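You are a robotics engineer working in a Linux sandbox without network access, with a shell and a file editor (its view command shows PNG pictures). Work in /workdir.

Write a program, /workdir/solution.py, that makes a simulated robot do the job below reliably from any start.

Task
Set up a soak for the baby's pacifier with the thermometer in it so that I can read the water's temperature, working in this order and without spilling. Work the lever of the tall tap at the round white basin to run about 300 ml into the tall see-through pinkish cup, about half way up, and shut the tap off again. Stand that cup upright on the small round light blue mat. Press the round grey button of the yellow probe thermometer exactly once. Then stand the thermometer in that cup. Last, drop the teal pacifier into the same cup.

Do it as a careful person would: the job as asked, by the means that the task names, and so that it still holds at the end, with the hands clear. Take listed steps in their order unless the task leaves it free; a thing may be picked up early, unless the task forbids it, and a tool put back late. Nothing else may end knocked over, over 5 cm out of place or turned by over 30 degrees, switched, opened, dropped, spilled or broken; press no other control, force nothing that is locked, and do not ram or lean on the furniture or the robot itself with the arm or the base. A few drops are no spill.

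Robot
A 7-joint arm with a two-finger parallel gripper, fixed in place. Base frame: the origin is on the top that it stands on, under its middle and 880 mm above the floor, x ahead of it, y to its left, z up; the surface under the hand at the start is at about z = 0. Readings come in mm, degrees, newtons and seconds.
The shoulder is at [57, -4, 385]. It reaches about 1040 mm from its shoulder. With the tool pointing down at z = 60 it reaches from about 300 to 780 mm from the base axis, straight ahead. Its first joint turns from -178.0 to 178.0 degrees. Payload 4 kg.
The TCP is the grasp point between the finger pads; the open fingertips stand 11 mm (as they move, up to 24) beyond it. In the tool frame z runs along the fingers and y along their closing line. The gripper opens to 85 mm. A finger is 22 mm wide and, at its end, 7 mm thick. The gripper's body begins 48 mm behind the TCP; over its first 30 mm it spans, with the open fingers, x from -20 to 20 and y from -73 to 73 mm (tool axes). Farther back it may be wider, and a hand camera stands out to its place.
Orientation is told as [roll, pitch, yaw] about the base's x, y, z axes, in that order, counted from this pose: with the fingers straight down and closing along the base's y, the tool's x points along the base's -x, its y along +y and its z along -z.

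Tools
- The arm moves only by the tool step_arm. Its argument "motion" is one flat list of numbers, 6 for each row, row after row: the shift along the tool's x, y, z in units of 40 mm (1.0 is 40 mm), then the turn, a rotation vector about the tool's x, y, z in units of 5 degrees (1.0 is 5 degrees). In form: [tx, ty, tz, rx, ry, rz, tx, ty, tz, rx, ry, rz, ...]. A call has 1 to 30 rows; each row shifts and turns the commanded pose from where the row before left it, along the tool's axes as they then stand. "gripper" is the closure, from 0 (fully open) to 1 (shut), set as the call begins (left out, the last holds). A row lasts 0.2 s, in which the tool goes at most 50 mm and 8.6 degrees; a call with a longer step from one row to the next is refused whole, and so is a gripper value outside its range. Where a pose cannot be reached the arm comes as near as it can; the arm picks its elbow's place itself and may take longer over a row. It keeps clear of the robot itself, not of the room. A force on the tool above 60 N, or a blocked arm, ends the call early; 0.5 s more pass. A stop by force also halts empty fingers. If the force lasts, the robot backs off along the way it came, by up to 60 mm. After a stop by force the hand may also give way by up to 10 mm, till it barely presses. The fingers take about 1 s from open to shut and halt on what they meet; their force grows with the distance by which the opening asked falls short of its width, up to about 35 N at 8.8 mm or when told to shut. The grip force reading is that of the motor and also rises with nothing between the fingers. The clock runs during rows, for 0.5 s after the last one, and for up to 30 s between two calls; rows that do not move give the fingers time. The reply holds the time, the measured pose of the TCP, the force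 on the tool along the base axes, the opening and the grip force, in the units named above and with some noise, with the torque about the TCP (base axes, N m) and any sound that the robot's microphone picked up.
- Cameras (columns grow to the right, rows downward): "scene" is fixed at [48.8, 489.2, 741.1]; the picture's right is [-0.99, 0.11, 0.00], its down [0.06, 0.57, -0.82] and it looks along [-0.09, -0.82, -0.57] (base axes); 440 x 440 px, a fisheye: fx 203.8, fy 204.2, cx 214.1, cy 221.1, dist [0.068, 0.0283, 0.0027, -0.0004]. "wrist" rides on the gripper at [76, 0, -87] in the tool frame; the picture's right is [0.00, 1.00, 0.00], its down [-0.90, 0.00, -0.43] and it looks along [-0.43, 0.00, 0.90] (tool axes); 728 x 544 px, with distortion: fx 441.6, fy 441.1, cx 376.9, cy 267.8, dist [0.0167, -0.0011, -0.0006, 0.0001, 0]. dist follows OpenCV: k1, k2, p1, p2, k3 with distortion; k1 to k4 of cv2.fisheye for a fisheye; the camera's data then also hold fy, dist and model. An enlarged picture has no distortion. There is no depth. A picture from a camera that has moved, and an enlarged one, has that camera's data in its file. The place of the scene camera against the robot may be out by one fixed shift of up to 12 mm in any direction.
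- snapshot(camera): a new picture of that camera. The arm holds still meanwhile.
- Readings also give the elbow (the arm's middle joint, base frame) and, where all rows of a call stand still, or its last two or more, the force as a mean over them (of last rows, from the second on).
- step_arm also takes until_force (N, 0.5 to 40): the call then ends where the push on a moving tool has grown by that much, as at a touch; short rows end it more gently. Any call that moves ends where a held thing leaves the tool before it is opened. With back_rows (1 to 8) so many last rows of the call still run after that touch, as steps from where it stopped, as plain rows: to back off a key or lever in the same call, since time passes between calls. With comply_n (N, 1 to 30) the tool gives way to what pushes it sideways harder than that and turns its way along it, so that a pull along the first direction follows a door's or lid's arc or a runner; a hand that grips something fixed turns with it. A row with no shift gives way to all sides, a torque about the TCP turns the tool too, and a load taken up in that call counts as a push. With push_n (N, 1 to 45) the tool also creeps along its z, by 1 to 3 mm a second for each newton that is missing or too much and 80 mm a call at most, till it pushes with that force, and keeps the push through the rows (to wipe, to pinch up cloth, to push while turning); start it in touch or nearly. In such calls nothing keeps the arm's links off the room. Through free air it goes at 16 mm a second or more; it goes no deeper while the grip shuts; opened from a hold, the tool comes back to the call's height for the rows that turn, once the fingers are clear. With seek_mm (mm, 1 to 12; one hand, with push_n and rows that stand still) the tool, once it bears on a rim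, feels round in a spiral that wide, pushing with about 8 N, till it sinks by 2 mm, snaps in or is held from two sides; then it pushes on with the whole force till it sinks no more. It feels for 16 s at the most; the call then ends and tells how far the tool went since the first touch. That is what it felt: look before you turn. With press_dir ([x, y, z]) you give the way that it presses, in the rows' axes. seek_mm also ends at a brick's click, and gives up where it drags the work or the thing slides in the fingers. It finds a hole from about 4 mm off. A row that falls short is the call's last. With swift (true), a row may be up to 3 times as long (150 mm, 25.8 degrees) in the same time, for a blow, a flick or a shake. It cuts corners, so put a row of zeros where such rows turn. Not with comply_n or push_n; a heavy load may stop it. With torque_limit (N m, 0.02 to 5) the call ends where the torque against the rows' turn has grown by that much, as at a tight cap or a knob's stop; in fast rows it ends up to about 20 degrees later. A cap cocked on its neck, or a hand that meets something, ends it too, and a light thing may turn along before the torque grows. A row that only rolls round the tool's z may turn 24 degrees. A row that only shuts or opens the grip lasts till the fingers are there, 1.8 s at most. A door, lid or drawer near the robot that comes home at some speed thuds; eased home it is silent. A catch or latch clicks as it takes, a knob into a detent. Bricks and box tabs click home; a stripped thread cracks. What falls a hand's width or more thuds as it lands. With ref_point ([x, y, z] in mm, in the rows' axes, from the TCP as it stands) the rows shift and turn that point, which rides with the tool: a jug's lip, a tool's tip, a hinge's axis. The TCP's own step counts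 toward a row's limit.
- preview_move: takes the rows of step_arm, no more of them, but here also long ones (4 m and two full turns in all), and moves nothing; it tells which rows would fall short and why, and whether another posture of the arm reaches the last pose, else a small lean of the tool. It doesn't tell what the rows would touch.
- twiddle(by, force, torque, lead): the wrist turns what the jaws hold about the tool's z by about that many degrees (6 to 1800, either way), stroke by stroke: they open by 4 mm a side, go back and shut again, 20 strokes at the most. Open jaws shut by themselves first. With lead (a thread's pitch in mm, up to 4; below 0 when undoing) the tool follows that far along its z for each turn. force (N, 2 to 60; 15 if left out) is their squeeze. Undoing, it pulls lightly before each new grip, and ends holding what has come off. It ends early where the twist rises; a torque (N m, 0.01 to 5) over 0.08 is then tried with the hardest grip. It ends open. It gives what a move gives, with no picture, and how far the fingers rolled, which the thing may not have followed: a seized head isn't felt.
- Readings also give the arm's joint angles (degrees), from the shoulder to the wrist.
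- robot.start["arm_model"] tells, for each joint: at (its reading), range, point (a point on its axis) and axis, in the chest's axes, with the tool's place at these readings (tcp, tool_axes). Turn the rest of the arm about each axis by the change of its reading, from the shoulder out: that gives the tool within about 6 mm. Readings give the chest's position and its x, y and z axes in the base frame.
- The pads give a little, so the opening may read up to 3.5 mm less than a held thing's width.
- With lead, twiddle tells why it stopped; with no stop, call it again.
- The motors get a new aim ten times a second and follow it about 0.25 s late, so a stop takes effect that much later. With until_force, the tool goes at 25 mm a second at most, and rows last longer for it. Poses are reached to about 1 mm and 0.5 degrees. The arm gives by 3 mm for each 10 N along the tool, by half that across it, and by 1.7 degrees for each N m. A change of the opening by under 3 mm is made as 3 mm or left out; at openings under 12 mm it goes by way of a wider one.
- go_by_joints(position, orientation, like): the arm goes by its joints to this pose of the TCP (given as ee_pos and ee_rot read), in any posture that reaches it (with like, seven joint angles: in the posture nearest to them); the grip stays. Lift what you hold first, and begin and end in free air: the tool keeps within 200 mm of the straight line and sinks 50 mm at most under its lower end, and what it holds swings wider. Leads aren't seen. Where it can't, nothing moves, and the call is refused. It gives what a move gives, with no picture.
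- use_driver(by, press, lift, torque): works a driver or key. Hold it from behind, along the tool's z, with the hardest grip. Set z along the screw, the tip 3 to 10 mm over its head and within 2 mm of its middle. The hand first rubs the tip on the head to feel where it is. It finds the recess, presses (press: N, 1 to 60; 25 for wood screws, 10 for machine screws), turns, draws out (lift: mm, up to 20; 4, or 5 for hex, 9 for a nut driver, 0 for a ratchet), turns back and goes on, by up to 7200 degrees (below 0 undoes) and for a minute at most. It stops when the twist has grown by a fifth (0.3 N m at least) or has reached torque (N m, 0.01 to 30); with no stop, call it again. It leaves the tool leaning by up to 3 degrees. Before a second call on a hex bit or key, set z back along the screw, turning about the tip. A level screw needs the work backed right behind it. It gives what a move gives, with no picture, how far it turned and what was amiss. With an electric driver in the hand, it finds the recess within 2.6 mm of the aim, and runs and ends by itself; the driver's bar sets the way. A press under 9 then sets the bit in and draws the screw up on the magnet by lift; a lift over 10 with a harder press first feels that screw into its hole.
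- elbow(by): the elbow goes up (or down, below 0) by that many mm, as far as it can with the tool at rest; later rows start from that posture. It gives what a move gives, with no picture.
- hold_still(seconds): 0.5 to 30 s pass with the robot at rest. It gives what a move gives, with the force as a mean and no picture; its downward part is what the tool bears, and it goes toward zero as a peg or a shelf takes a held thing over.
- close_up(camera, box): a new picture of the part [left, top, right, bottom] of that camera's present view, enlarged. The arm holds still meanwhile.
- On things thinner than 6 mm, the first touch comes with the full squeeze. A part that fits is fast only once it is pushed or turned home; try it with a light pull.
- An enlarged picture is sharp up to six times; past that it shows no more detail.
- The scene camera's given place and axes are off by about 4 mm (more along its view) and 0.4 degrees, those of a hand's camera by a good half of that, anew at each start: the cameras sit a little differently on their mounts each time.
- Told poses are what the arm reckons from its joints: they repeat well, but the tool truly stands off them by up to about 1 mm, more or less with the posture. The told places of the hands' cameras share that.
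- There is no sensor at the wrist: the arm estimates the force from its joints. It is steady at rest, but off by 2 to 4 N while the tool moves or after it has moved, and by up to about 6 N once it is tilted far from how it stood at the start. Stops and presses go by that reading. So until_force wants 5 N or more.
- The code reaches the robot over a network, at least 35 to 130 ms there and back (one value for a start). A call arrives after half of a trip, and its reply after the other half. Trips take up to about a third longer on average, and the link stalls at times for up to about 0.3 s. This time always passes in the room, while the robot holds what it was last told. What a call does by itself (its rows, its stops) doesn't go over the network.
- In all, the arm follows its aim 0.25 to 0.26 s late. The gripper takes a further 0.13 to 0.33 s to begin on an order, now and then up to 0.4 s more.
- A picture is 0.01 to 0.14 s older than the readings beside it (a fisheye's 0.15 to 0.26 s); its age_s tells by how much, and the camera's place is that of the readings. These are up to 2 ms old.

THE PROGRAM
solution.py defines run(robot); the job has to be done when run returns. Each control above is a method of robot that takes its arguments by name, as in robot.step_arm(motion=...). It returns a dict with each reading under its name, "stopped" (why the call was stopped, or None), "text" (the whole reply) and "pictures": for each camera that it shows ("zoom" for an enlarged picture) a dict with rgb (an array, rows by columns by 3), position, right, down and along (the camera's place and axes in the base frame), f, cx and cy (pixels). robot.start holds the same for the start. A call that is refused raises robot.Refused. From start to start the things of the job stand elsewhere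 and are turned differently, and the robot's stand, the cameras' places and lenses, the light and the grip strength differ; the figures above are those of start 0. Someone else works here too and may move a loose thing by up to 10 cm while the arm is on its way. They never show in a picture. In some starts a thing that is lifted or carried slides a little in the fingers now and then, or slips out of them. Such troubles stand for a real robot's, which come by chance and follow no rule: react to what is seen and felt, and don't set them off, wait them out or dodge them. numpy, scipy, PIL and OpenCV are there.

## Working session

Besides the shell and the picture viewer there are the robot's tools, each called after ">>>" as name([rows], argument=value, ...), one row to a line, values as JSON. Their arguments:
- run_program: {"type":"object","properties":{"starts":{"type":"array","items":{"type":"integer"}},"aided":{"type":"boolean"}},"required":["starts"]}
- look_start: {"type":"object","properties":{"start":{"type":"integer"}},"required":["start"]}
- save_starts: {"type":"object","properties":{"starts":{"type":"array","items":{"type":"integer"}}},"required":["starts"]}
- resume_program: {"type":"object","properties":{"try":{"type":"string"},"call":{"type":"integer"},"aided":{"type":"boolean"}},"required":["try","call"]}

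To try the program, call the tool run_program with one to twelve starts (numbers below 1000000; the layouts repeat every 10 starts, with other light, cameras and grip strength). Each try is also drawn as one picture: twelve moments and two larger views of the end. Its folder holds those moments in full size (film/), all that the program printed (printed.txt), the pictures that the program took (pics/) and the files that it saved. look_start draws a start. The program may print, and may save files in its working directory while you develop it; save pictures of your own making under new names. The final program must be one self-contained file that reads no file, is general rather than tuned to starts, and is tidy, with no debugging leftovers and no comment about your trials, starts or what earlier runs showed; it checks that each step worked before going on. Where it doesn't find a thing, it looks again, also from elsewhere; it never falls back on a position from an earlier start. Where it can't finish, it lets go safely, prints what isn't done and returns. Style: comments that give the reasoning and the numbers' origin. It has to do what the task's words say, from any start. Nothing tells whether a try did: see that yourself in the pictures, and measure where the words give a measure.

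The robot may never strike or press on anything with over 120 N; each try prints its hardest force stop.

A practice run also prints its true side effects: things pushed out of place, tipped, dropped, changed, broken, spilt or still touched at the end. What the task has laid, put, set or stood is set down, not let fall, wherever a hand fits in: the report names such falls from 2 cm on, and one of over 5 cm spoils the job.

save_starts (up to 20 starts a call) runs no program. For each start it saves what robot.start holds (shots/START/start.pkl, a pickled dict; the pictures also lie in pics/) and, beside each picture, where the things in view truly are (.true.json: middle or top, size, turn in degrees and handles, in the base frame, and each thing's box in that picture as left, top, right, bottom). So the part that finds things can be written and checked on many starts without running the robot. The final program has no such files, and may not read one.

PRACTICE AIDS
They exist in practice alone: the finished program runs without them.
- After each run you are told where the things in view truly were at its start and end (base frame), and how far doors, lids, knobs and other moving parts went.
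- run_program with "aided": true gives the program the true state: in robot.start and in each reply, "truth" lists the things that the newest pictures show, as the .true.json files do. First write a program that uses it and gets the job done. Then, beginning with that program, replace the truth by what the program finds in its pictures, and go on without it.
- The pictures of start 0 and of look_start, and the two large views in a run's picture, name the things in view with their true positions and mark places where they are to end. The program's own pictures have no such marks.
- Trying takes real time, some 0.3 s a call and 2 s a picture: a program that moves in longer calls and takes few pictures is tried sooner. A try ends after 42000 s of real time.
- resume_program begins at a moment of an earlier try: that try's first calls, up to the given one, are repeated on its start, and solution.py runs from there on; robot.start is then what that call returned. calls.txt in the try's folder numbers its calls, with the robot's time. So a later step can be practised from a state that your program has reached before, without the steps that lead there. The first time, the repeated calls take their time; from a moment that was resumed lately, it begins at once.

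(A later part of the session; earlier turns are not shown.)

```bash
cd /workdir; cat src/a_base.py src/b_arm.py
```

```text
"""Fill the cup at the tap, stand it on the mat, and put the thermometer and the pacifier in.

Everything is found with the wrist camera, by laying the known outline of a thing over the
picture. Free moves are checked against a model of the arm and of what was seen on the counter.
Lengths are in mm and angles in degrees, in the robot's base frame unless said otherwise.
"""
import itertools
from collections import namedtuple

import cv2
import numpy as np
from scipy import ndimage
from scipy.interpolate import interp1d
from scipy.spatial import cKDTree
from scipy.spatial.transform import Rotation, Slerp

UP = np.array([0.0, 0.0, 1.0])
TOOL_DOWN = np.diag([-1.0, 1.0, -1.0])   # the pose from which roll, pitch and yaw are counted
CAMERA_AT = np.array([76.0, 0.0, -87.0])  # wrist camera in the tool frame, from the data sheet
CAMERA_DIP = 25.5                         # it looks this far in toward the fingers
FULL_OPENING = 85.0

# Shapes of the things, as measured in wrist pictures.
CUP_HEIGHT, CUP_FOOT_R, CUP_RIM_R = 135.0, 36.0, 49.5
CUP_WALL, CUP_FLOOR = 1.5, 3.0
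MAT_R, MAT_HEIGHT = 46.0, 4.0
BULB_R, BULB_HEIGHT = 8.5, 26.0  # the pacifier's teat, when it lies on its shield
SHIELD_RADII, SHIELD_HEIGHT = np.array([20.0, 14.5, 0.0]), 7.0  # the ring adds 19 across it
# The thermometer in its own frame: from its middle, x toward the tip and z out of the display.
BODY_ENDS, BODY_HALF_WIDTH, TIP = (-85.0, -5.0), 14.0, np.array([85.0, 0.0, 0.0])
BUTTON, BUTTON_R, DISPLAY = np.array([-73.0, 0.0, 11.0]), 6.0, np.array([-31.0, 0.0, 8.0])
GRIP_AT = -70.0  # held near its end, it reaches the cup's floor with the fingers above the rim
BASIN_R, BASIN_HEIGHT, BASIN_FLOOR = 195.0, 111.0, 12.0
DRAIN_R, DRAIN_HEIGHT = 20.0, 10.0
# Radius and height, up the basin's inside and down its outside.
BASIN_PROFILE = [(0, 8), (105, 8), (150, 40), (178, 85), (184, 111), (195, 111), (181, 55), (145, 15)]

# The tap in the basin's frame: origin under the drain, x along the wall (away from the lever's
# side), y away from the wall. Each tube is a centre line and a radius.
SPOUT = np.array([0.0, -70.0, 330.0])
TAP_TUBES = [
    ([(0, -250, 20), (0, -250, 158)], 20.0),
    ([(0, -250, 170), (0, -250, 345)], 10.5),
    ([(0, -228, 379), (0, -175, 401.5)], 10.5),
    ([(0, -145, 401.5), (0, -92, 379)], 10.5),
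    ([(0, -70, 355), (0, -70, 332)], 10.5),
]
# The lever is a pin that stands on its pivot when shut, and opens by tipping toward y.
LEVER_PIVOT, LEVER_PIN, LEVER_R = np.array([-35.0, -250.0, 135.0]), np.array([-4.5, 0.0, 89.0]), 5.5
WALL_Y = -385.0  # the front of the plugs in the wall
SHELVES = ((-np.inf, -np.inf, 455.0), (-335.0, -222.0, np.inf))  # opposite corners, basin's frame
ROBOT_FOOT = ((-np.inf, -215.0, -np.inf), (125.0, 215.0, 100.0))  # the same, in the base frame


class Failed(Exception):
    """A step of the job has gone wrong."""


class NoWay(Failed):
    """No move to where the arm should go is both in reach and clear."""


# ---------------------------------------------------------------- geometry

def heading(azimuth):
    """Level unit vector(s) at an azimuth."""
    a = np.radians(azimuth)
    return np.stack([np.cos(a), np.sin(a), np.zeros_like(a)], axis=-1)


def azimuth_of(v):
    return float(np.degrees(np.arctan2(v[1], v[0])))


def turn(axis, angle):
    return Rotation.from_rotvec(np.asarray(axis, float) * angle, degrees=True).as_matrix()


def tool_axes(azimuth, tilt, lean=0.0):
    """Tool pointing `tilt` from straight down toward `azimuth`, the camera on that side.

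    `lean` then rolls it about the level line toward the azimuth.
    """
    ahead, t = heading(azimuth), np.radians(tilt)
    z = np.sin(t) * ahead - np.cos(t) * UP
    x = np.cos(t) * ahead + np.sin(t) * UP
    return turn(ahead, lean) @ np.column_stack([x, np.cross(z, x), z])


def camera_pose(target, azimuth, slant, distance):
    """Tool pose whose camera looks at `target` toward `azimuth`, `slant` from straight down.

    The target shows 8 degrees above the picture's middle, as the fingers fill its lower part.
    """
    axes = tool_axes(azimuth, slant + CAMERA_DIP - 8)
    eye = target - distance * tool_axes(azimuth, slant)[:, 2]
    return eye - axes @ CAMERA_AT, axes


def at_height(p, z):
    return np.array([p[0], p[1], z], float)


def level_distance(a, b):
    return np.linalg.norm((np.asarray(a) - np.asarray(b))[..., :2], axis=-1)


def box_distance(points, box):
    return np.linalg.norm(points - np.clip(points, *box), axis=-1)


def polyline(corners, step):
    """Points about `step` apart along straight pieces."""
    corners = np.asarray(corners, float)
    return np.vstack([np.linspace(a, b, int(np.linalg.norm(b - a) / step) + 2)
                      for a, b in zip(corners, corners[1:])])


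def lathe(profile, step=7.0):
    """Points on the surface that a (radius, height) profile sweeps about the z axis."""
    return np.vstack([r * heading(np.linspace(0, 360, int(2 * np.pi * r / step) + 1,
                                              endpoint=False)) + z * UP
                      for r, z in polyline(profile, step)])


def cup_radius(height):
    return CUP_FOOT_R + (CUP_RIM_R - CUP_FOOT_R) * height / CUP_HEIGHT


def water_volume(level):
    """Millilitres in the cup when the water stands `level` above its foot (a cone's frustum)."""
    r0, r1 = cup_radius(CUP_FLOOR) - CUP_WALL, cup_radius(level) - CUP_WALL
    return np.pi * (level - CUP_FLOOR) * (r0 * r0 + r0 * r1 + r1 * r1) / 3000.0


class Basin:
    """The basin's frame: where its drain is and which way the counter runs."""

    def __init__(self, x, y, azimuth):
        self.origin, self.azimuth = np.array([x, y, 0.0]), float(azimuth)
        self.axes = turn(UP, azimuth)

    def to_base(self, p):
        return np.asarray(p, float) @ self.axes.T + self.origin

    def from_base(self, p):
        return (np.asarray(p, float) - self.origin) @ self.axes

    def holds(self, place):
        return level_distance(place, self.origin) < BASIN_R - CUP_RIM_R

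    def beside(self, foot, gap):
        """`foot`; or, where a cup there would be within `gap` of the rim, the nearest place farther out."""
        least = 0.0 if self.holds(foot) else BASIN_R + cup_radius(BASIN_HEIGHT) + gap
        return foot + heading(azimuth_of(foot - self.origin)) * max(least - level_distance(foot, self.origin), 0)


def finger_reach(opening):
    """How far the fingertips stand beyond the TCP: 11 mm open and 24 mm shut, along an arc."""
    return 24.0 - 13.0 * (opening / FULL_OPENING) ** 2.5


def hand_spheres(opening):
    """Spheres (x, y, z, radius; tool frame) that cover fingers, knuckles, body and cameras."""
    tip, half = finger_reach(opening), opening / 2
    knuckle = 42.0 + 10.0 * opening / FULL_OPENING  # the hand is 127 wide shut and 146 open
    one_side = [(x, half + 5, tip - back, 7) for x in (-5, 5) for back in (6, 18, 31)]
    one_side += [(0, half + 12, tip - 46, 15), (0, (half + 12 + knuckle) / 2, tip - 58, 19),
                 (0, knuckle, -66, 22), (0, 22, -68, 22), (55, 28, -160, 25)]
    middle = [(0, 0, -105, 40), (0, 0, -140, 44), (78, 0, -98, 25), (50, 0, -115, 15),
              (60, 0, -160, 25)]
    one_side = np.array(one_side, float)
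    return np.vstack([one_side, one_side * [1, -1, 1, 1], middle])


# ---------------------------------------------------------------- the arm and its surroundings

NO_LOAD = np.zeros((0, 4))
UPPER_ARM, FOREARM = 420.8, 314.3  # between the joints' axes in the arm's model
STRETCH = UPPER_ARM + FOREARM


def tightness(gaps):
    """The cost of passing close to something: what was seen may be a few mm off."""
    return np.maximum(25 - gaps, 0) ** 2 / 10


def strain(stretch):
    """The cost of reaching far: with the elbow bent by under 40 degrees the shoulder sags and lags."""
    return np.maximum(stretch - STRETCH * np.cos(np.radians(40 / 2)), 0) / 3


class Kinematics:
    """The arm's model, for many postures (rows of seven joint angles) at once."""

    def __init__(self, start):
        model, chest = start["arm_model"], np.array(start["chest axes"]).T
        origin = np.array(start["chest position"])
        self.home = np.array(model["at"])
        self.low, self.high = np.array(model["range"]).T
        self.points = np.array(model["point"]) @ chest.T + origin
        self.axes = np.array(model["axis"]) @ chest.T
        self.axes /= np.linalg.norm(self.axes, axis=1, keepdims=True)
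        self.tcp = chest @ model["tcp"] + origin
        self.tool = Rotation.from_matrix(chest @ np.array(model["tool_axes"]).T).as_matrix()

    def forward(self, q):
        """TCP, tool axes, and a point and direction of each joint's axis."""
        angles = np.radians(q - self.home)
        rot, shift = np.tile(np.eye(3), (len(q), 1, 1)), np.zeros((len(q), 3))
        points, axes = [], []
        for point, axis, angle in zip(self.points, self.axes, angles.T):
            points.append(rot @ point + shift)
            axes.append(rot @ axis)
            rot = rot @ Rotation.from_rotvec(np.outer(angle, axis)).as_matrix()
            shift = points[-1] - rot @ point
        return rot @ self.tcp + shift, rot @ self.tool, np.stack(points, 1), np.stack(axes, 1)

    def solve(self, q, position, axes, steps, tidy=0.0):
        """Move postures to a pose by the least joint motion, which is also what step_arm does.

        `tidy` draws the spare freedom toward an elbow on top and a wrist in mid range.
        Returns the postures and whether each arrived, 2 degrees inside the joints' ranges.
        """
        arm = 300.0  # weighs a shift against a turn
        for step in range(steps + 1):
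            tcp, tool, points, joints = self.forward(q)
            twist = Rotation.from_matrix(axes @ tool.transpose(0, 2, 1)).as_rotvec()
            error = np.hstack([(position - tcp) / arm, twist])
            if step == steps:
                return q, np.linalg.norm(error, axis=1) < 0.006
            moves = np.concatenate([np.cross(joints, tcp[:, None] - points) / arm, joints], 2)
            inverse = moves @ np.linalg.inv(moves.transpose(0, 2, 1) @ moves + 1e-3 * np.eye(6))
            change = np.degrees(inverse @ error[..., None])[..., 0]
            if step < steps - 6:
                pull = -tidy * (q * [0, 0, 1, 0, 0.3, 0, 0.3])[..., None]
                change += (pull - inverse @ (moves.transpose(0, 2, 1) @ pull))[..., 0]
            change /= np.maximum(1, np.abs(change).max(axis=1, keepdims=True) / 20)
            q = np.clip(q + change, self.low + 2, self.high - 2)

    def spheres(self, q, hand):
        """Centres (postures x spheres x 3) and radii that cover the hand and the arm's links."""
        tcp, tool, points, _ = self.forward(q)
        centres = [tcp[:, None] + hand[:, :3] @ tool.transpose(0, 2, 1)]
        radii = [hand[:, 3]]
        for inner, outer, count, radius in ((5, 6, 5, 46), (3, 5, 7, 49), (2, 3, 4, 56)):
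            share = np.linspace(0, 0.85, count)[:, None]
            centres.append(points[:, [inner]] * (1 - share) + points[:, [outer]] * share)
            radii.append(np.full(count, radius))
        return np.concatenate(centres, 1), np.concatenate(radii)


class Room:
    """What the arm has to keep clear of: the counter, the wall, and named clouds of points."""

    FAR = 60.0  # gaps wider than this all count the same
    LOW = 42.0  # false matches on flat things reach about this high

    def __init__(self):
        self.basin, self.clouds = None, {}
        self.edges = np.zeros((0, 3))  # what stereo has shown of the things on the counter
        self.floor = 260.0             # till then, the hand stays above any bottle or toothbrush

    def set(self, name, points):
        self.clouds[name] = cKDTree(points)

    def forget(self, name):
        self.clouds.pop(name, None)

    def set_basin(self, basin):
        self.basin = basin
        self.set("basin", basin.to_base(lathe(BASIN_PROFILE)))
        line = polyline([p for corners, _ in TAP_TUBES for p in corners], 6.0)
        radius = np.where(line[:, 2] < 170, 20.0, 11.0)[:, None]
        self.set("tap", basin.to_base(np.vstack(
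            [line + radius * d for d in np.vstack([np.eye(3), -np.eye(3)])])))
        self.set("lever", basin.to_base(polyline([LEVER_PIVOT, LEVER_PIVOT + LEVER_PIN], 6)))

    def add_edges(self, points):
        """Take in edge points, without those of the basin, tap and wall, whose shape is known."""
        local = self.basin.from_base(points)
        new = ((level_distance(local, [0, 0, 0]) > BASIN_R + 12) & (local[:, 1] > WALL_Y + 20)
               & (level_distance(local, LEVER_PIVOT + [25, 0, 0]) > 50))
        self.keep_edges(np.vstack([self.edges, points[new]]))

    def set_thing(self, name, points):
        """One of the job's things is kept track of by name, so its edges are not clutter."""
        self.set(name, points)
        own = ((cKDTree(points[:, :2]).query(self.edges[:, :2])[0] < 14)
               & (self.edges[:, 2] < max(1.3 * points[:, 2].max(), self.LOW)))
        self.keep_edges(self.edges[~own])

    def forget_low_edges(self, place):
        self.keep_edges(self.edges[(level_distance(self.edges, place) > 120) | (self.edges[:, 2] > self.LOW)])

    def keep_edges(self, points):
        """Keep the highest edge in each 5 mm square, and count all under it as solid."""
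        points = points[np.argsort(-points[:, 2])]
        self.edges = points[np.unique(np.round(points[:, :2] / 5), axis=0, return_index=True)[1]]
        solid = np.vstack([self.edges - depth * UP for depth in range(0, 280, 8)])
        self.set("clutter", solid[solid[:, 2] > 0])

    def crowded(self, place):
        """Whether something higher than the fingers are long stands within a hand's width of a place."""
        return np.any((level_distance(self.edges, place) < 150) & (self.edges[:, 2] > 60))

    def highest_near(self, places, radius):
        """For each place, the top of what stands within `radius`. The tap is passed under, not over."""
        points = np.vstack([tree.data for name, tree in self.clouds.items() if name not in ("tap", "lever")])
        return np.array([points[level_distance(points, p) < radius, 2].max(initial=0) for p in places])

    def hides(self, place, eyes, ignore):
        """For each eye, whether something reaches into its view of the 25 mm round a place."""
        shares = np.linspace(0.3, 0.8, 10)
        return self.gaps(place + shares[:, None] * (eyes[:, None] - place), 5 + 25 * (1 - shares), ignore) < 0

    def gaps(self, centres, radii, ignore=()):
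        """The narrowest gap between the spheres and anything else, for each posture."""
        gap = centres[..., 2] - (-np.inf if "counter" in ignore else self.floor)
        if self.basin is not None:
            local = self.basin.from_base(centres)
            gap = np.minimum(gap, np.minimum(local[..., 1] - WALL_Y, box_distance(local, SHELVES)))
        for name, tree in self.clouds.items():
            if name not in ignore:
< truncated 17 characters >each = self.FAR + radii.max()
                gap = np.minimum(gap, tree.query(centres, distance_upper_bound=reach)[0])
        return np.minimum((gap - radii).min(axis=1), self.FAR)


class Arm:
    """Moves the arm, and keeps its newest readings."""

    def __init__(self, robot, room):
        self.robot, self.room = robot, room
        self.model = Kinematics(robot.start)
        self.random = np.random.default_rng(0)
        self.load = NO_LOAD  # spheres round what the hand holds, in the tool frame
        self.entry = None  # the pose in free air at which the last swing ended
        self.camera_shift = np.zeros(3)
        self.take(robot.start)

    def take(self, reply):
        self.reply = reply
        self.position = np.array(reply["ee_pos"], float)
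        self.axes = Rotation.from_euler("xyz", reply["ee_rot"], degrees=True).as_matrix() @ TOOL_DOWN
        self.joints = np.array(reply["joint angles"], float)
        self.opening = reply["width"]
        return reply

    def look(self):
        return View(self.robot.snapshot(camera="wrist")["pictures"]["wrist"], self)

    def grip(self, opening):
        self.take(self.robot.step_arm(motion=[0.0] * 12, gripper=1 - opening / FULL_OPENING))

    def follow(self, poses, start=None, **options):
        """One row for each pose, counted from `start` or from here. Returns why it stopped, or None."""
        rows, (p, axes) = [], start or (self.position, self.axes)
        for next_p, next_axes in poses:
            rows.append([*axes.T @ (next_p - p) / 40,
                         *Rotation.from_matrix(axes.T @ next_axes).as_rotvec(degrees=True) / 5])
            p, axes = next_p, next_axes
        for first in range(0, len(rows), 30):
            reply = self.take(self.robot.step_arm(motion=np.ravel(rows[first:first + 30]).tolist(), **options))
            if reply["stopped"]:
                return reply["stopped"]
        return None

    def steps_along(self, way, speed, smooth):
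        """Poses 0.2 s apart on straight lines through a way's poses; if `smooth`, slow at start and end."""
        points = np.array([self.position] + [p for p, _ in way])
        turns = Rotation.from_matrix([self.axes] + [axes for _, axes in way])
        # A degree of turn counts as 6 mm, so that both limits of a row are met at about 240 mm/s.
        lengths = np.maximum(np.linalg.norm(np.diff(points, axis=0), axis=1),
                             6 * np.degrees((turns[1:] * turns[:-1].inv()).magnitude()))
        marks = np.r_[0, np.cumsum(np.maximum(lengths, 0.01))]
        count = int(marks[-1] * (np.pi / 2 if smooth else 1) / (0.2 * speed)) + 1
        shares = np.arange(1, count + 1) / count
        steps = marks[-1] * ((1 - np.cos(np.pi * shares)) / 2 if smooth else shares)
        return list(zip(interp1d(marks, points, axis=0)(steps), Slerp(marks, turns)(steps).as_matrix()))

    def glide(self, way, speed):
        """A move through a way's poses that has to arrive."""
        stopped = self.follow(self.steps_along(way, speed, smooth=True))
        if stopped or np.linalg.norm(self.position - way[-1][0]) > 12:
            raise Failed(f"the arm did not get to {np.round(way[-1][0])} ({stopped or 'out of reach'})")

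    def move(self, position, axes=None, speed=200.0):
        self.glide([(position, self.axes if axes is None else axes)], speed)

    def feel(self, position, axes=None, speed=25.0, force=6.0):
        """A slow straight move that ends at a touch. Returns whether it touched."""
        poses = self.steps_along([(position, self.axes if axes is None else axes)], speed, smooth=False)
        return self.follow(poses, until_force=force) is not None

    def hand(self, opening=None, load=None):
        return np.vstack([hand_spheres(self.opening if opening is None else opening),
                          self.load if load is None else load])

    def gaps(self, q, ignore=(), **hand):
        hand = self.hand(**hand)
        centres, radii = self.model.spheres(q, hand)
        # The robot's foot and its column, 55 mm round the first joint, are in the hand's way only.
        near, first_joint = centres[:, :len(hand)], self.model.points[0]
        column = box_distance(near, [at_height(first_joint, z) for z in (0, self.model.points[1][2])]) - 55
        own = (np.minimum(column, box_distance(near, ROBOT_FOOT)) - hand[:, 3]).min(axis=1)
        return np.minimum(own, self.room.gaps(centres, radii, ignore))

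    def trace(self, q, ways):
        """Postures along straight moves through each way's poses, and which ways can be done."""
        postures, done = [q], np.ones(len(q), bool)
        for leg in range(len(ways[0])):
            p0, axes0 = self.model.forward(q)[:2]
            p1, axes1 = (np.array([way[leg][k] for way in ways]) for k in (0, 1))
            twist = Rotation.from_matrix(axes1 @ axes0.transpose(0, 2, 1)).as_rotvec()
            count = int(max(np.linalg.norm(p1 - p0, axis=1).max() / 25, np.abs(twist).max() / 0.1)) + 1
            for s in np.arange(1, count + 1) / count:
                axes = Rotation.from_rotvec(s * twist).as_matrix() @ axes0
                q, arrived = self.model.solve(q, p0 + s * (p1 - p0), axes, 5)
                postures.append(q)
                done &= arrived
        return np.stack(postures, 1), done

    def shortlist(self, ways, costs, ignore=(), **hand):
        """Numbers of the most promising ways, judged quickly by hand and forearm with the elbow on top."""
        hand, model = self.hand(**hand), self.model
        p, axes = (np.array([[pose[k] for pose in way] for way in ways]) for k in (0, 1))
        wrist = p + axes @ model.tool.T @ (model.points[5] - model.tcp)
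        stretch = np.linalg.norm(model.points[1] - wrist, axis=2, keepdims=True)
        inward = (model.points[1] - wrist) / stretch
        upward = (UP - inward * inward[..., 2:]) / np.sqrt(1 - inward[..., 2:] ** 2)
        cosine = np.clip((FOREARM ** 2 + stretch ** 2 - UPPER_ARM ** 2) / (2 * FOREARM * stretch), -1, 1)
        to_elbow = cosine * inward + np.sqrt(1 - cosine ** 2) * upward
        forearm = wrist[:, :, None] + to_elbow[:, :, None] * np.arange(0, 250, 50)[:, None]
        centres = np.concatenate([p[:, :, None] + hand[:, :3] @ np.swapaxes(axes, -1, -2), forearm], axis=2)
        radii = np.tile(np.r_[hand[:, 3], np.full(5, 42)], p.shape[1])
        gaps = self.room.gaps(centres.reshape(len(ways), -1, 3), radii, ignore)
        stretch = stretch.max(axis=(1, 2))
        cost = np.array(costs) + tightness(gaps) + strain(stretch)
        return [i for i in np.argsort(cost) if gaps[i] > 0 and stretch[i] < STRETCH + 5][:120]

    def postures_for(self, ways, numbers):
        """Distinct postures at the first poses of the ways with these numbers, and each one's number."""
        # Seeds: elbow on top with the wrist rolled to either side, and the present posture.
        wrists = ((0, 30, 0), (0, 30, 120), (0, 30, -120), (80, -30, 60), (-80, -30, -60))
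        seeds = np.array([[[azimuth_of(ways[i][0][0]), 45, 0, 95, *wrist] for wrist in wrists] + [self.joints]
                          for i in numbers]).reshape(-1, 7)
        index = np.repeat(numbers, len(wrists) + 1)
        p, axes = (np.array([ways[i][0][k] for i in index]) for k in (0, 1))
        q, arrived = self.model.solve(seeds, p, axes, 40, tidy=0.2)
        # The elbow stays on top and ahead, away from the shelves and from the camera's pole.
        arrived &= (q[:, 1] > -3) & (np.abs(q[:, 2]) < 45)
        _, distinct = np.unique(np.c_[index, np.round(q / 15)][arrived], axis=0, return_index=True)
        return q[arrived][distinct], index[arrived][distinct]

    def rank(self, q, index, ways, costs, gap=3.0, **check):
        """Of postures and their ways (lists of poses), those in reach and clear, the best first."""
        if len(q):
            postures, done = self.trace(q, [ways[i] for i in index])
            postures, index = postures[done], index[done]
        if not len(index):
            return []
        gaps = self.gaps(postures.reshape(-1, 7), **check).reshape(len(index), -1).min(axis=1)
        spare = np.minimum(postures - self.model.low, self.model.high - postures).min(axis=(1, 2))
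        # A point of cost stands for about 10 degrees of joint travel. An untwisted arm is
        # preferred, as it leaves room for the straight moves that follow.
        stretch = STRETCH * np.cos(np.radians(postures[..., 3].min(axis=1) / 2))
        cost = (np.array(costs)[index] + tightness(gaps) + strain(stretch) + np.maximum(12 - spare, 0)
                + np.abs(postures[:, 0] - self.joints).max(axis=1) / 10
                + np.abs(postures[:, 0, [2, 4]]).sum(axis=1) / 15)
        return [(index[i], postures[i, 0]) for i in np.argsort(cost) if gaps[i] >= gap]

    def route(self, goal):
        """Postures that lead to `goal` by clear straight lines in joint space, or None."""
        ends = np.array([self.joints, goal])
        end_points, end_gaps = self.model.forward(ends)[0], self.gaps(ends)

        def clear(q):
            # The gap may be as narrow as it is at either end, but has to widen from there to 30.
            away = np.linalg.norm(self.model.forward(q)[0][:, None] - end_points, axis=2)
            return self.gaps(q) >= np.minimum((end_gaps - 4 + away / 10).min(axis=1), 30)

        def leg_clear(a, b):  # steps of 2 degrees are 25 mm at the hand
            return clear(np.linspace(a, b, int(np.abs(b - a).max() / 2) + 2)).all()

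        if leg_clear(*ends):
            return [goal]
        for spread in (10, 20, 35):
            share = self.random.uniform(0.1, 0.9, (60, 1))
            vias = self.joints + share * (goal - self.joints) + self.random.normal(0, spread, (60, 7))
            vias[:, 1] -= spread  # a more upright upper arm lifts the hand
            vias = np.clip(vias, self.model.low + 5, self.model.high - 5)
            vias = vias[clear(vias) & (vias[:, 1] > -3)]
            for via in sorted(vias, key=lambda via: np.linalg.norm(via - ends, axis=1).sum()):
                if leg_clear(self.joints, via) and leg_clear(via, goal):
                    return [via, goal]
        return None

    def swing(self, goal):
        """Go to a posture along the straight line in joint space."""
        start = self.joints
        tcp, axes = self.model.forward(np.linspace(start, goal, 9))[:2]
        # go_by_joints refuses arcs that sink 50 mm or bulge 200 mm: those go in two halves.
        bulge = np.linalg.norm(tcp - np.linspace(tcp[0], tcp[-1], 9), axis=1).max()
        if bulge > 150 or tcp[:, 2].min() < min(tcp[0, 2], tcp[-1, 2]) - 35:
            self.swing((start + goal) / 2)
            return self.swing(goal)
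        angles = Rotation.from_matrix(axes[-1] @ TOOL_DOWN).as_euler("xyz", degrees=True)
        reply = self.take(self.robot.go_by_joints(
            position=tcp[-1].tolist(), orientation=angles.tolist(), like=goal.tolist()))
        if reply["stopped"]:
            raise Failed(f"the arm was stopped on its way ({reply['stopped']})")

    def free_air_near(self, q, **check):
        """A posture with room to swing in, one straight and clear move from `q`: upward and maybe aside."""
        if self.gaps(q[None])[0] >= 35:
            return q
        p, axes = (part[0] for part in self.model.forward(q[None])[:2])
        sideways = np.vstack([np.zeros(3)] + [d * heading(np.arange(0, 360, 45)) for d in (25, 60, 120)])
        offsets = np.vstack([sideways + height * UP for height in (50, 100, 150)])
        postures, done = self.trace(np.tile(q, (len(offsets), 1)), [[(p + o, axes)] for o in offsets])
        gaps = self.gaps(postures.reshape(-1, 7), **check).reshape(len(offsets), -1).min(axis=1)
        cost = tightness(gaps) + tightness(self.gaps(postures[:, -1]) - 8) + np.linalg.norm(offsets, axis=1) / 50
        cost[~done | (gaps < 3)] = np.inf
        return postures[np.argmin(cost), -1] if np.isfinite(cost.min()) else q

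    def reach(self, ways, costs, purpose, gap=3.0, **check):
        """Go to the first pose of the best way that can be got to, and return that way's number."""
        opening = self.opening if len(self.load) else check.get("opening", self.opening)
        if opening < self.opening - 3:  # the hand travels as narrow as it can
            self.grip(opening)
        numbers = self.shortlist(ways, costs, **check)
        ranked = self.rank(*self.postures_for(ways, numbers), ways, costs, gap, **check) if numbers else []
        for number, posture in ranked[:8]:
            route = self.route(self.free_air_near(posture, **check))
            if route is None:
                continue
            try:
                for goal in route:
                    self.swing(goal)
            except self.robot.Refused:
                continue
            self.entry = self.position, self.axes
            if opening > self.opening + 3:
                self.grip(opening)
            if np.linalg.norm(self.position - ways[number][0][0]) > 3:
                self.move(*ways[number][0], speed=120)
            return number
        raise NoWay(f"the arm has no clear way to {purpose}")

    def choose(self, ways, costs, purpose, **check):
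        """The best way that straight moves can follow from here. These keep a held cup upright."""
        ranked = self.rank(np.tile(self.joints, (len(ways), 1)), np.arange(len(ways)), ways, costs, **check)
        if not ranked:
            raise NoWay(f"the arm has no clear way to {purpose}")
        return ways[ranked[0][0]]

    def aim(self, target, distance, slant=10.0, azimuth=None, offsets=((0, 0, 0),)):
        """Point the camera at `target`, about as asked. Returns the poses for the offsets."""
        azimuth = azimuth_of(target) if azimuth is None else azimuth
        changes = list(itertools.product((0, -20, 20, -45, 45), (0, 12, -12, 25, -25, -36),
                                         (0, 60, 130)))
        poses = [camera_pose(target, azimuth + a, slant + s, distance + d) for a, s, d in changes]
        ways = [[(p + offset, axes) for offset in offsets] for p, axes in poses]
        costs = [abs(a) / 4 + abs(s) / 1.5 + d / 6 for a, s, d in changes]
        opening = self.opening if len(self.load) else FULL_OPENING  # open fingers hide the least
        return ways[self.reach(ways, costs, f"look at {np.round(target)}", gap=20, opening=opening)]

    def look_at(self, target, distance, slant=10.0, azimuth=None):
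        self.aim(target, distance, slant, azimuth)
        return self.look()

    def look_from_above(self, target, distance, azimuths, spread):
        """Pictures from over a target: one from `spread` toward each azimuth, or for None from the middle."""
        offsets = [np.zeros(3) if a is None else spread * heading(a) for a in azimuths]
        views = []
        for pose in self.aim(target, distance, offsets=offsets):
            if views:
                self.move(*pose)
            views.append(self.look())
        return views
```

```bash
cd /workdir; cat src/e_grips.py; sed -n 1,230p src/f_job.py
```

```text
# ---------------------------------------------------------------- how things are held
# A way is a list of tool poses joined by straight moves. Each planner offers many ways, and a cost
# for each; the arm picks the cheapest that is in reach and clear.

CUP_POINTS = lathe([(0, 0), (CUP_FOOT_R, 0), (CUP_RIM_R, CUP_HEIGHT)])
THERMOMETER_POINTS = np.vstack([polyline([(BODY_ENDS[0], y, 9), (BODY_ENDS[1], y, 9)], 7) for y in (-14, 0, 14)]
                               + [polyline([np.zeros(3), TIP], 7)])
PACIFIER_POINTS = lathe([(32, -20), (20, -12), (BULB_R, BULB_R)])  # from the bulb; the ring is at any side
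CUP_TILT = 48.0        # the spout is up to 950 away: pointing outward keeps the elbow bent by 45
CARRY_GAP = 40.0       # under the cup's foot; the cup can slide down by 25 and still be held
BASIN_DOOR = np.array([-55.0, -15.0, 0.0])  # from here the cup goes in under the spout


def lifted(pose, height):
    return pose[0] + height * UP, pose[1]


def backed(pose, distance):
    return pose[0] - distance * pose[1][:, 2], pose[1]


def fingertips_at(point, axes, opening):
    return point - finger_reach(opening) * axes[:, 2], axes


def pinch(point, axes, width, lowest):
    """Pose with the pads on either side of a point and their lowest corner at the height `lowest`."""
    tips_z = lowest + 11 * abs(axes[2, 0]) + (width / 2 + 7) * abs(axes[2, 1])  # a fingertip is 22 by 7
    return fingertips_at(point + axes[:, 2] * (tips_z - point[2]) / axes[2, 2], axes, width)


def cup_grip(foot, azimuth):
    """The cup is wider than the hand opens, so its left wall is pinched at the rim, along its slope.

    The inner pad spans a chord 6 mm inside the rim, and its middle is 2 mm ahead of the TCP.
    """
    slope = np.degrees(np.arctan((CUP_RIM_R - CUP_FOOT_R) / CUP_HEIGHT))
    return (foot + (CUP_RIM_R - 6) * heading(azimuth + 90) - 2 * heading(azimuth) + (CUP_HEIGHT - 12) * UP,
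            tool_axes(azimuth, CUP_TILT, -slope))


def about_radial(place, sides=(0, 12, -12, 25, -25, 45, -45, 70, -70, 100, -100)):
    """Azimuths round the one from the robot to a place, each with its cost."""
    return [(azimuth_of(place) + side, abs(side) / 8) for side in sides]


def ways_to_cup(cup):
    grips = [(cup_grip(cup.place, azimuth), cost) for azimuth, cost in about_radial(cup.place)]
    return [[lifted(grip, 75), grip] for grip, _ in grips], [cost for _, cost in grips]


def ways_to_carry(start, facing, goal, room):
    """The cup goes just over whatever stands on its way, so that it has not far to fall if it slips.

    The hand turns evenly from the azimuth it is `facing`. The last pose is 25 mm above the goal.
    """
    basin, feet = room.basin, np.zeros((0, 3))
    if level_distance(start, goal) > 60:
        door = [basin.to_base(BASIN_DOOR)] if basin.holds(start) != basin.holds(goal) else []
        feet = polyline([start, *door, goal], 30)
        feet[:, 2] = room.highest_near(feet, CUP_RIM_R + 30) + CARRY_GAP
    ways, costs = [], []
    for (azimuth, cost), extra in itertools.product(about_radial(goal), (0, 40, 80)):
        azimuths = np.linspace(facing, facing + (azimuth - facing + 180) % 360 - 180, len(feet))
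        way = [cup_grip(foot + (0 if basin.holds(foot) else extra) * UP, a) for foot, a in zip(feet, azimuths)]
        ways.append(way + [cup_grip(goal + 25 * UP, azimuth)])
        costs.append(cost + extra / 8)
    return ways, costs


def ways_to_button(thermometer):
    """Shut fingertips on the button; where the hand has to tilt, their lower edge."""
    button = thermometer.place + turn(UP, thermometer.angle) @ BUTTON
    options = list(itertools.product((0, 45, -45, 90, -90, 180), (0, 10, -10, 20, -20, 30)))
    ways = []
    for side, tilt in options:
        axes = tool_axes(thermometer.angle + 180 + side, tilt)
        touch = fingertips_at(button + 9 * np.sign(tilt) * axes[:, 0], axes, 0)
        ways.append([lifted(touch, 45), touch])
    return ways, [abs(side) / 15 + abs(tilt) for side, tilt in options]


def ways_to_thermometer(thermometer):
    """Fingers across the body near its end, and the camera beyond that end, where it will be on top.

    The more the hand points toward the tip now, the more it can point down at the cup later.
    """
    grip = thermometer.place + GRIP_AT * heading(thermometer.angle)
    tilts = (15, 22, 8, 0, 30, -8, -15, -22)
    grips = [pinch(grip, tool_axes(thermometer.angle + 180, -tilt), 2 * BODY_HALF_WIDTH, 3) for tilt in tilts]
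    return [[lifted(g, 50), g] for g in grips], [(tilt - 15) ** 2 / 20 for tilt in tilts]


def ways_into_cup(foot, held):
    """The tip goes down the cup's middle; then the body leans on the far rim, display upward.

    `held` is the thermometer's (middle, axes) in the tool frame. It meets the rim at a lean of 14.
    """
    ways, costs = [], []
    for (azimuth, cost), lean in itertools.product(about_radial(foot), (13, 6)):
        hanging = np.column_stack([-UP, heading(azimuth - 90), -heading(azimuth)])
        way = []
        for height, angle in ((CUP_HEIGHT + 35, 6), (30, 6), (CUP_FLOOR + 5, lean)):
            axes = turn(heading(azimuth + 90), angle) @ hanging @ held[1].T
            way.append((foot + height * UP - axes @ (held[0] + held[1] @ TIP), axes))
        ways.append(way + [backed(lifted(way[-1], 45), 55)])
        costs.append(cost + 2 * (13 - lean))
    return ways, costs


def ways_to_pacifier(pacifier, lowest):
    """The teat can be taken from any side, and aslant. Between basin and bottles few of these fit."""
    outward = azimuth_of(pacifier.place)
    ways, costs = [], []
    for side, tilt, lean in itertools.product(range(-180, 180, 10), range(-20, 46, 5), (0, 10, -10, 20, -20)):
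        grip = pinch(pacifier.place, tool_axes(outward + side, tilt, lean), 12, lowest)
        ways.append([backed(grip, 42), grip])
        costs.append(abs(side) / 24 + abs(tilt) / 4 + lean ** 2 / 50)
    return ways, costs


def ways_to_drop(foot, away, held):
    """The pacifier goes just inside the rim, 10 mm off the middle and `away` from the thermometer.

    `held` is its (bulb, axes) in the tool frame, x along the shield. The thermometer leaves a gap of
    44 mm: the shield's length passes that, but shield and ring together would jam in it.
    """
    bulb = foot + 10 * heading(away) + (CUP_HEIGHT + 12) * UP
    ways, costs = [], []
    for side, tilt in itertools.product(range(0, 360, 20), (0, 15, -15, 30, -30)):
        axes = turn(UP, away + side) @ held[1].T @ turn([0, 1, 0], tilt)
        drop = (bulb - axes @ held[0], axes)
        ways.append([lifted(drop, 100), drop])
        costs.append(60 * heading(side)[1] ** 2 + abs(tilt) / 3)
    return ways, costs


def lever_poses(grip, pivot, basin, angles):
    """Poses of a hand that holds the lever, as that opens by these angles."""
    turns = [turn(-basin.axes[:, 0], angle) for angle in angles]
    return [(pivot + rot @ (grip[0] - pivot), rot @ grip[1]) for rot in turns]


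def ways_to_lever(lever, basin):
    """The pin is taken from the side, 68 mm up and in the middle of the pads, which close along its path.

    From 25 degrees to the front, the camera sees the pin clear of the riser.
    """
    pin = lever.place + basin.axes @ turn([1, 0, 0], -lever.angle) @ LEVER_PIN * 68 / LEVER_PIN[2]
    options = list(itertools.product((-25, -15, -35, -5), (62, 54, 70)))
    grips = [backed((pin, tool_axes(basin.azimuth + side, tilt)), 12) for side, tilt in options]
    return ([[backed(g, 90), g] for g in grips],
            [1.5 * abs(side + 25) + abs(tilt - 62) / 2 for side, tilt in options])

# ---------------------------------------------------------------- the job

# For each loose thing: its finder, the score that counts as found (other things in this room score
# less), its shape, the distance and slant of a close look, and the openings that show it is held.
Thing = namedtuple("Thing", "find enough points distance slant widths")
THINGS = {
    "cup": Thing(find_cup, 0.52, CUP_POINTS, 360, 25, (3, 18)),
    "mat": Thing(find_mat, 0.42, lathe([(0, 0), (MAT_R, 0)]), 330, 15, None),
    "thermometer": Thing(find_thermometer, 0.53, THERMOMETER_POINTS, 280, 5, (23, 33)),
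    "pacifier": Thing(find_pacifier, 0.5, PACIFIER_POINTS, 300, 10, (5, 22)),
}
# Middles of pictures (basin's frame) that together cover the counter between the basin and the robot.
COUNTER_PARTS = [(-270, -120, 0), (-200, 200, 0), (-500, 110, 0)]
MORE_PARTS = [(-170, -220, 0), (-600, 220, 0), (-380, -200, 0), (-60, 120, 0), (-620, -20, 0), (-330, 60, 0)]

WANTED_ML, CLOSE_ENOUGH_ML = 300.0, 22.0
TAP_ANGLE, USUAL_FLOW = 12.0, 18.0  # a gentle stream, and about how many ml a second that gives
TAP_RAMP = 1.3                      # seconds' worth of water that runs while opening and shutting
ON_MAT, STILL_ON_MAT = 8.0, 14.0    # the mat is 10 wider than the cup's foot; a look may be 5 off
ATTEMPTS = 6                        # at each step of the job


class Job:
    def __init__(self, robot):
        self.robot, self.room = robot, Room()
        self.arm = Arm(robot, self.room)
        self.seen = {}         # name: the newest Sighting
        self.view = None       # the picture of the newest Sighting
        self.holding = None    # the name of what is in the hand, and the way by which it was taken
        self.way_out = []      # poses that lead back into free air
        self.lever = None      # the shut lever, as last seen
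        self.tap_open = False  # until a picture has shown the lever shut again
        self.pressed = False
        self.misses = 0        # grips in a row that closed on nothing

    # ------------------------------------------------------------ looking

    def survey(self):
        """Find the basin from high up, then learn what stands on the counter."""
        arm, room = self.arm, self.room
        views = [View(self.robot.start["pictures"]["wrist"], arm)]
        ahead = azimuth_of(arm.position - arm.model.points[1])
        for side in (0, -50, 50, -100, 100):
            try:  # upper arm upright and hand straight down: the highest view there is
                arm.swing(np.array([ahead + side, -3, 0, 85, 0, 83, np.copysign(160, arm.joints[6])]))
            except self.robot.Refused:
                continue
            views.append(arm.look())
            drain = find_drain(views[-1])
            if drain.score < 0.65:
                continue
            views.append(arm.look_at(drain.place + 200 * UP, 560, 38))
            arm.camera_shift = camera_shift(views, arm)[0]
            view = arm.look()
            drain = find_drain(view)
            basin, score = find_basin(view, drain.place)
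            if drain.score > 0.65 and score > 0.5:
                break
        else:
            raise Failed("the basin and its tap were not found")
        room.set_basin(basin)
        beside = arm.look_at(basin.to_base([0, -160, 240]), 450, 50, basin.azimuth - 50)
        room.set_basin(fit_basin([view, beside], [*basin.origin[:2], basin.azimuth], [5, 5, 1.5])[0])
        for part in COUNTER_PARTS:
            self.scan(room.basin.to_base(part), 540, THINGS)
        room.floor = 0.0

    def scan(self, target, distance, wanted=()):
        """Five pictures, from which the room learns what stands there. Of each wanted thing the best sight is kept."""
        views = self.arm.look_from_above(target, distance, (None, 0, 90, 180, 270), 45)
        self.room.add_edges(edge_points([views[i] for i in (0, 1, 3, 2, 4)]))
        for name, view in itertools.product(wanted, views[:3]):
            sighting = THINGS[name].find(view)
            if sighting.score > (self.seen[name].score if name in self.seen else THINGS[name].enough):
                self.seen[name] = sighting
        for name, sighting in self.seen.items():
            self.note(name, sighting)

    def note(self, name, sighting):
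        if name == "cup":
            on_mat = "mat" in self.seen and level_distance(sighting.place, self.seen["mat"].place) < 30
            ground = BASIN_FLOOR if self.room.basin.holds(sighting.place) else MAT_HEIGHT * on_mat
            sighting = sighting._replace(place=at_height(sighting.place, ground))
        self.seen[name] = sighting
        self.room.set_thing(name, sighting.place + THINGS[name].points @ turn(UP, sighting.angle).T)
        return sighting

    def spot(self, name, view, near=None):
        """The thing as this picture shows it, or None."""
        sighting = THINGS[name].find(view, near)
        expected = near is not None and level_distance(sighting.place, near) < 20  # then less proof will do
        if sighting.score < THINGS[name].enough * (0.8 if expected else 1.0):
            return None
        self.view = view
        return self.note(name, sighting)

    def look_closely(self, name):
        """Look where the thing last was; if it does not show, from either side and farther off."""
        thing, last = THINGS[name], self.seen[name].place
        middle = last + thing.points[:, 2].mean() * UP
        # In the basin the tap is in the way from above, and the water's level shows best aslant.
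        slant = 45 if self.room.basin.holds(last) else thing.slant
        for side, farther in ((0, 0), (50, 90), (-50, 90)):
            try:
                view = self.arm.look_at(middle, thing.distance + farther, slant, azimuth_of(last) + side)
            except NoWay:
                continue
            if self.spot(name, view, last):
                return self.seen[name]
        return None

    def locate(self, name):
        """Where the thing is now. Someone may have moved it, so the whole counter is searched if need be."""
        if name in self.seen and self.look_closely(name):
            return self.seen[name]
        for side, part in itertools.product((0, -40), COUNTER_PARTS + MORE_PARTS):
            middle = self.room.basin.to_base(part)
            try:
                view = self.arm.look_at(middle, 480, 5, azimuth_of(middle) + side)
            except NoWay:
                continue
            if self.spot(name, view) and self.look_closely(name):
                return self.seen[name]
        raise Failed(f"the {name} was not found")

    def coloured_in_cup(self, colour, heights):
        """Points of the largest thing of a colour in the cup, by two pictures from 120 mm apart; or None."""
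        foot = self.seen["cup"].place
        views = self.arm.look_from_above(foot + 100 * UP, 300, azimuth_of(foot) + np.array([90, -90]), 60)
        for lump in sorted(coloured_lumps(views, colour, foot, heights), key=len, reverse=True):
            middle = np.median(lump, axis=0) - foot
            # The smallest thing, the teat, fills about 100 points.
            if len(lump) >= 50 and np.hypot(*middle[:2]) < cup_radius(middle[2]) - 5:
                return lump
        return None

    def thermometer_in_cup(self):
        """Points of the yellow body where it stands in the cup, or None if it does not."""
        body = self.coloured_in_cup(lambda view: view.yellow > 0.35, (80, 185))
        if body is not None:
            self.seen.pop("thermometer", None)
            self.room.set("thermometer", body)
        return body

    def pacifier_in_cup(self):
        return self.coloured_in_cup(pacifier_colours, (0, CUP_HEIGHT)) is not None

    # ------------------------------------------------------------ taking and letting go

    def come_over(self, name, ways_to, opening):
        """Bring the open hand just before a thing. Returns that pose and the next, fitted to a look from there."""
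        arm, room, before = self.arm, self.room, None
        check = dict(opening=opening, ignore=(name, "counter"))
        for _ in range(4):
            first = self.locate(name)
            if room.crowded(first.place):  # from farther off, tall things hide their own far sides
                self.scan(first.place, 380)
            ways, costs = ways_to(first)
            eyes = np.array([p + axes @ CAMERA_AT for (p, axes), _ in ways])
            costs = costs + 10 * room.hides(first.place, eyes, check["ignore"])
            try:
                chosen = arm.reach(ways, costs, f"the {name}", **check)
            except NoWay:  # low edges may be false, and the fingers feel their way down to that height
                room.forget_low_edges(first.place)
                chosen = arm.reach(ways, costs, f"the {name}", **check)
            self.way_out = [arm.entry]
            # A thing that does not show from here, but twice from farther off in one place, is just hidden.
            stayed = before is not None and level_distance(first.place, before.place) < 4
            second = self.spot(name, arm.look(), first.place) or (first if stayed else None)
            if second:
                way = ways_to(second)[0][chosen]
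                if np.linalg.norm(way[0][0] - ways[chosen][0][0]) < 8:  # else its clearance is in doubt
                    arm.move(*way[0])
                    self.way_out = [way[0], arm.entry]
                    return way
            self.back_out()
            before = first
        raise Failed(f"the {name} was never where it had just been seen")

    def back_out(self, speed=150.0):
        while self.way_out:
            pose = self.way_out.pop(0)
            if np.linalg.norm(pose[0] - self.arm.position) > 5:
                self.arm.move(*pose, speed=speed)

    def has_hold(self, name):
        low, high = THINGS[name].widths
        return low < self.arm.opening < high

    def take(self, name, ways_to, opening):
        """Close the hand on a thing. Returns the thing's place and axes in the tool frame."""
        arm = self.arm
        way = self.come_over(name, ways_to, opening)
        if arm.feel(*way[-1], force=8) and np.linalg.norm(arm.position - way[-1][0]) > 4:
            raise Failed(f"the fingers met something on their way to the {name}")
        arm.grip(0)
        if not self.has_hold(name):
            width, self.misses = arm.opening, self.misses + 1
            arm.grip(opening)
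            raise Failed(f"the fingers closed to {width:.0f} mm, so not on the {name}")
        self.holding, self.misses = (name, way, opening), 0
        thing = self.seen[name]
        held = arm.axes.T @ (thing.place - arm.position), arm.axes.T @ turn(UP, thing.angle)
        points = held[0] + THINGS[name].points @ held[1].T
        points = points[np.unique(np.round(points / 16), axis=0, return_index=True)[1]]
        arm.load = np.c_[points, np.full(len(points), 5.0)]
        self.room.forget(name)
        return held

    def check_hold(self):
        if not self.has_hold(self.holding[0]):
            raise Failed(f"the {self.holding[0]} has slipped out of the fingers")

    def release(self, way_out):
        self.arm.grip(self.holding[2])
        self.holding, self.arm.load, self.way_out = None, NO_LOAD, way_out
        self.back_out()

    def set_down(self, pose):
        """Lower what is held till it bears. If that is early, a second touch has to confirm it."""
        arm = self.arm
        for _ in range(4):
            height = arm.position[2]
            touched = arm.feel(*lifted(pose, -10), speed=15, force=6)
            self.check_hold()
            if touched and (arm.position[2] < pose[0][2] + 3 or height - arm.position[2] < 2):
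                return
            if not touched:
                break
```

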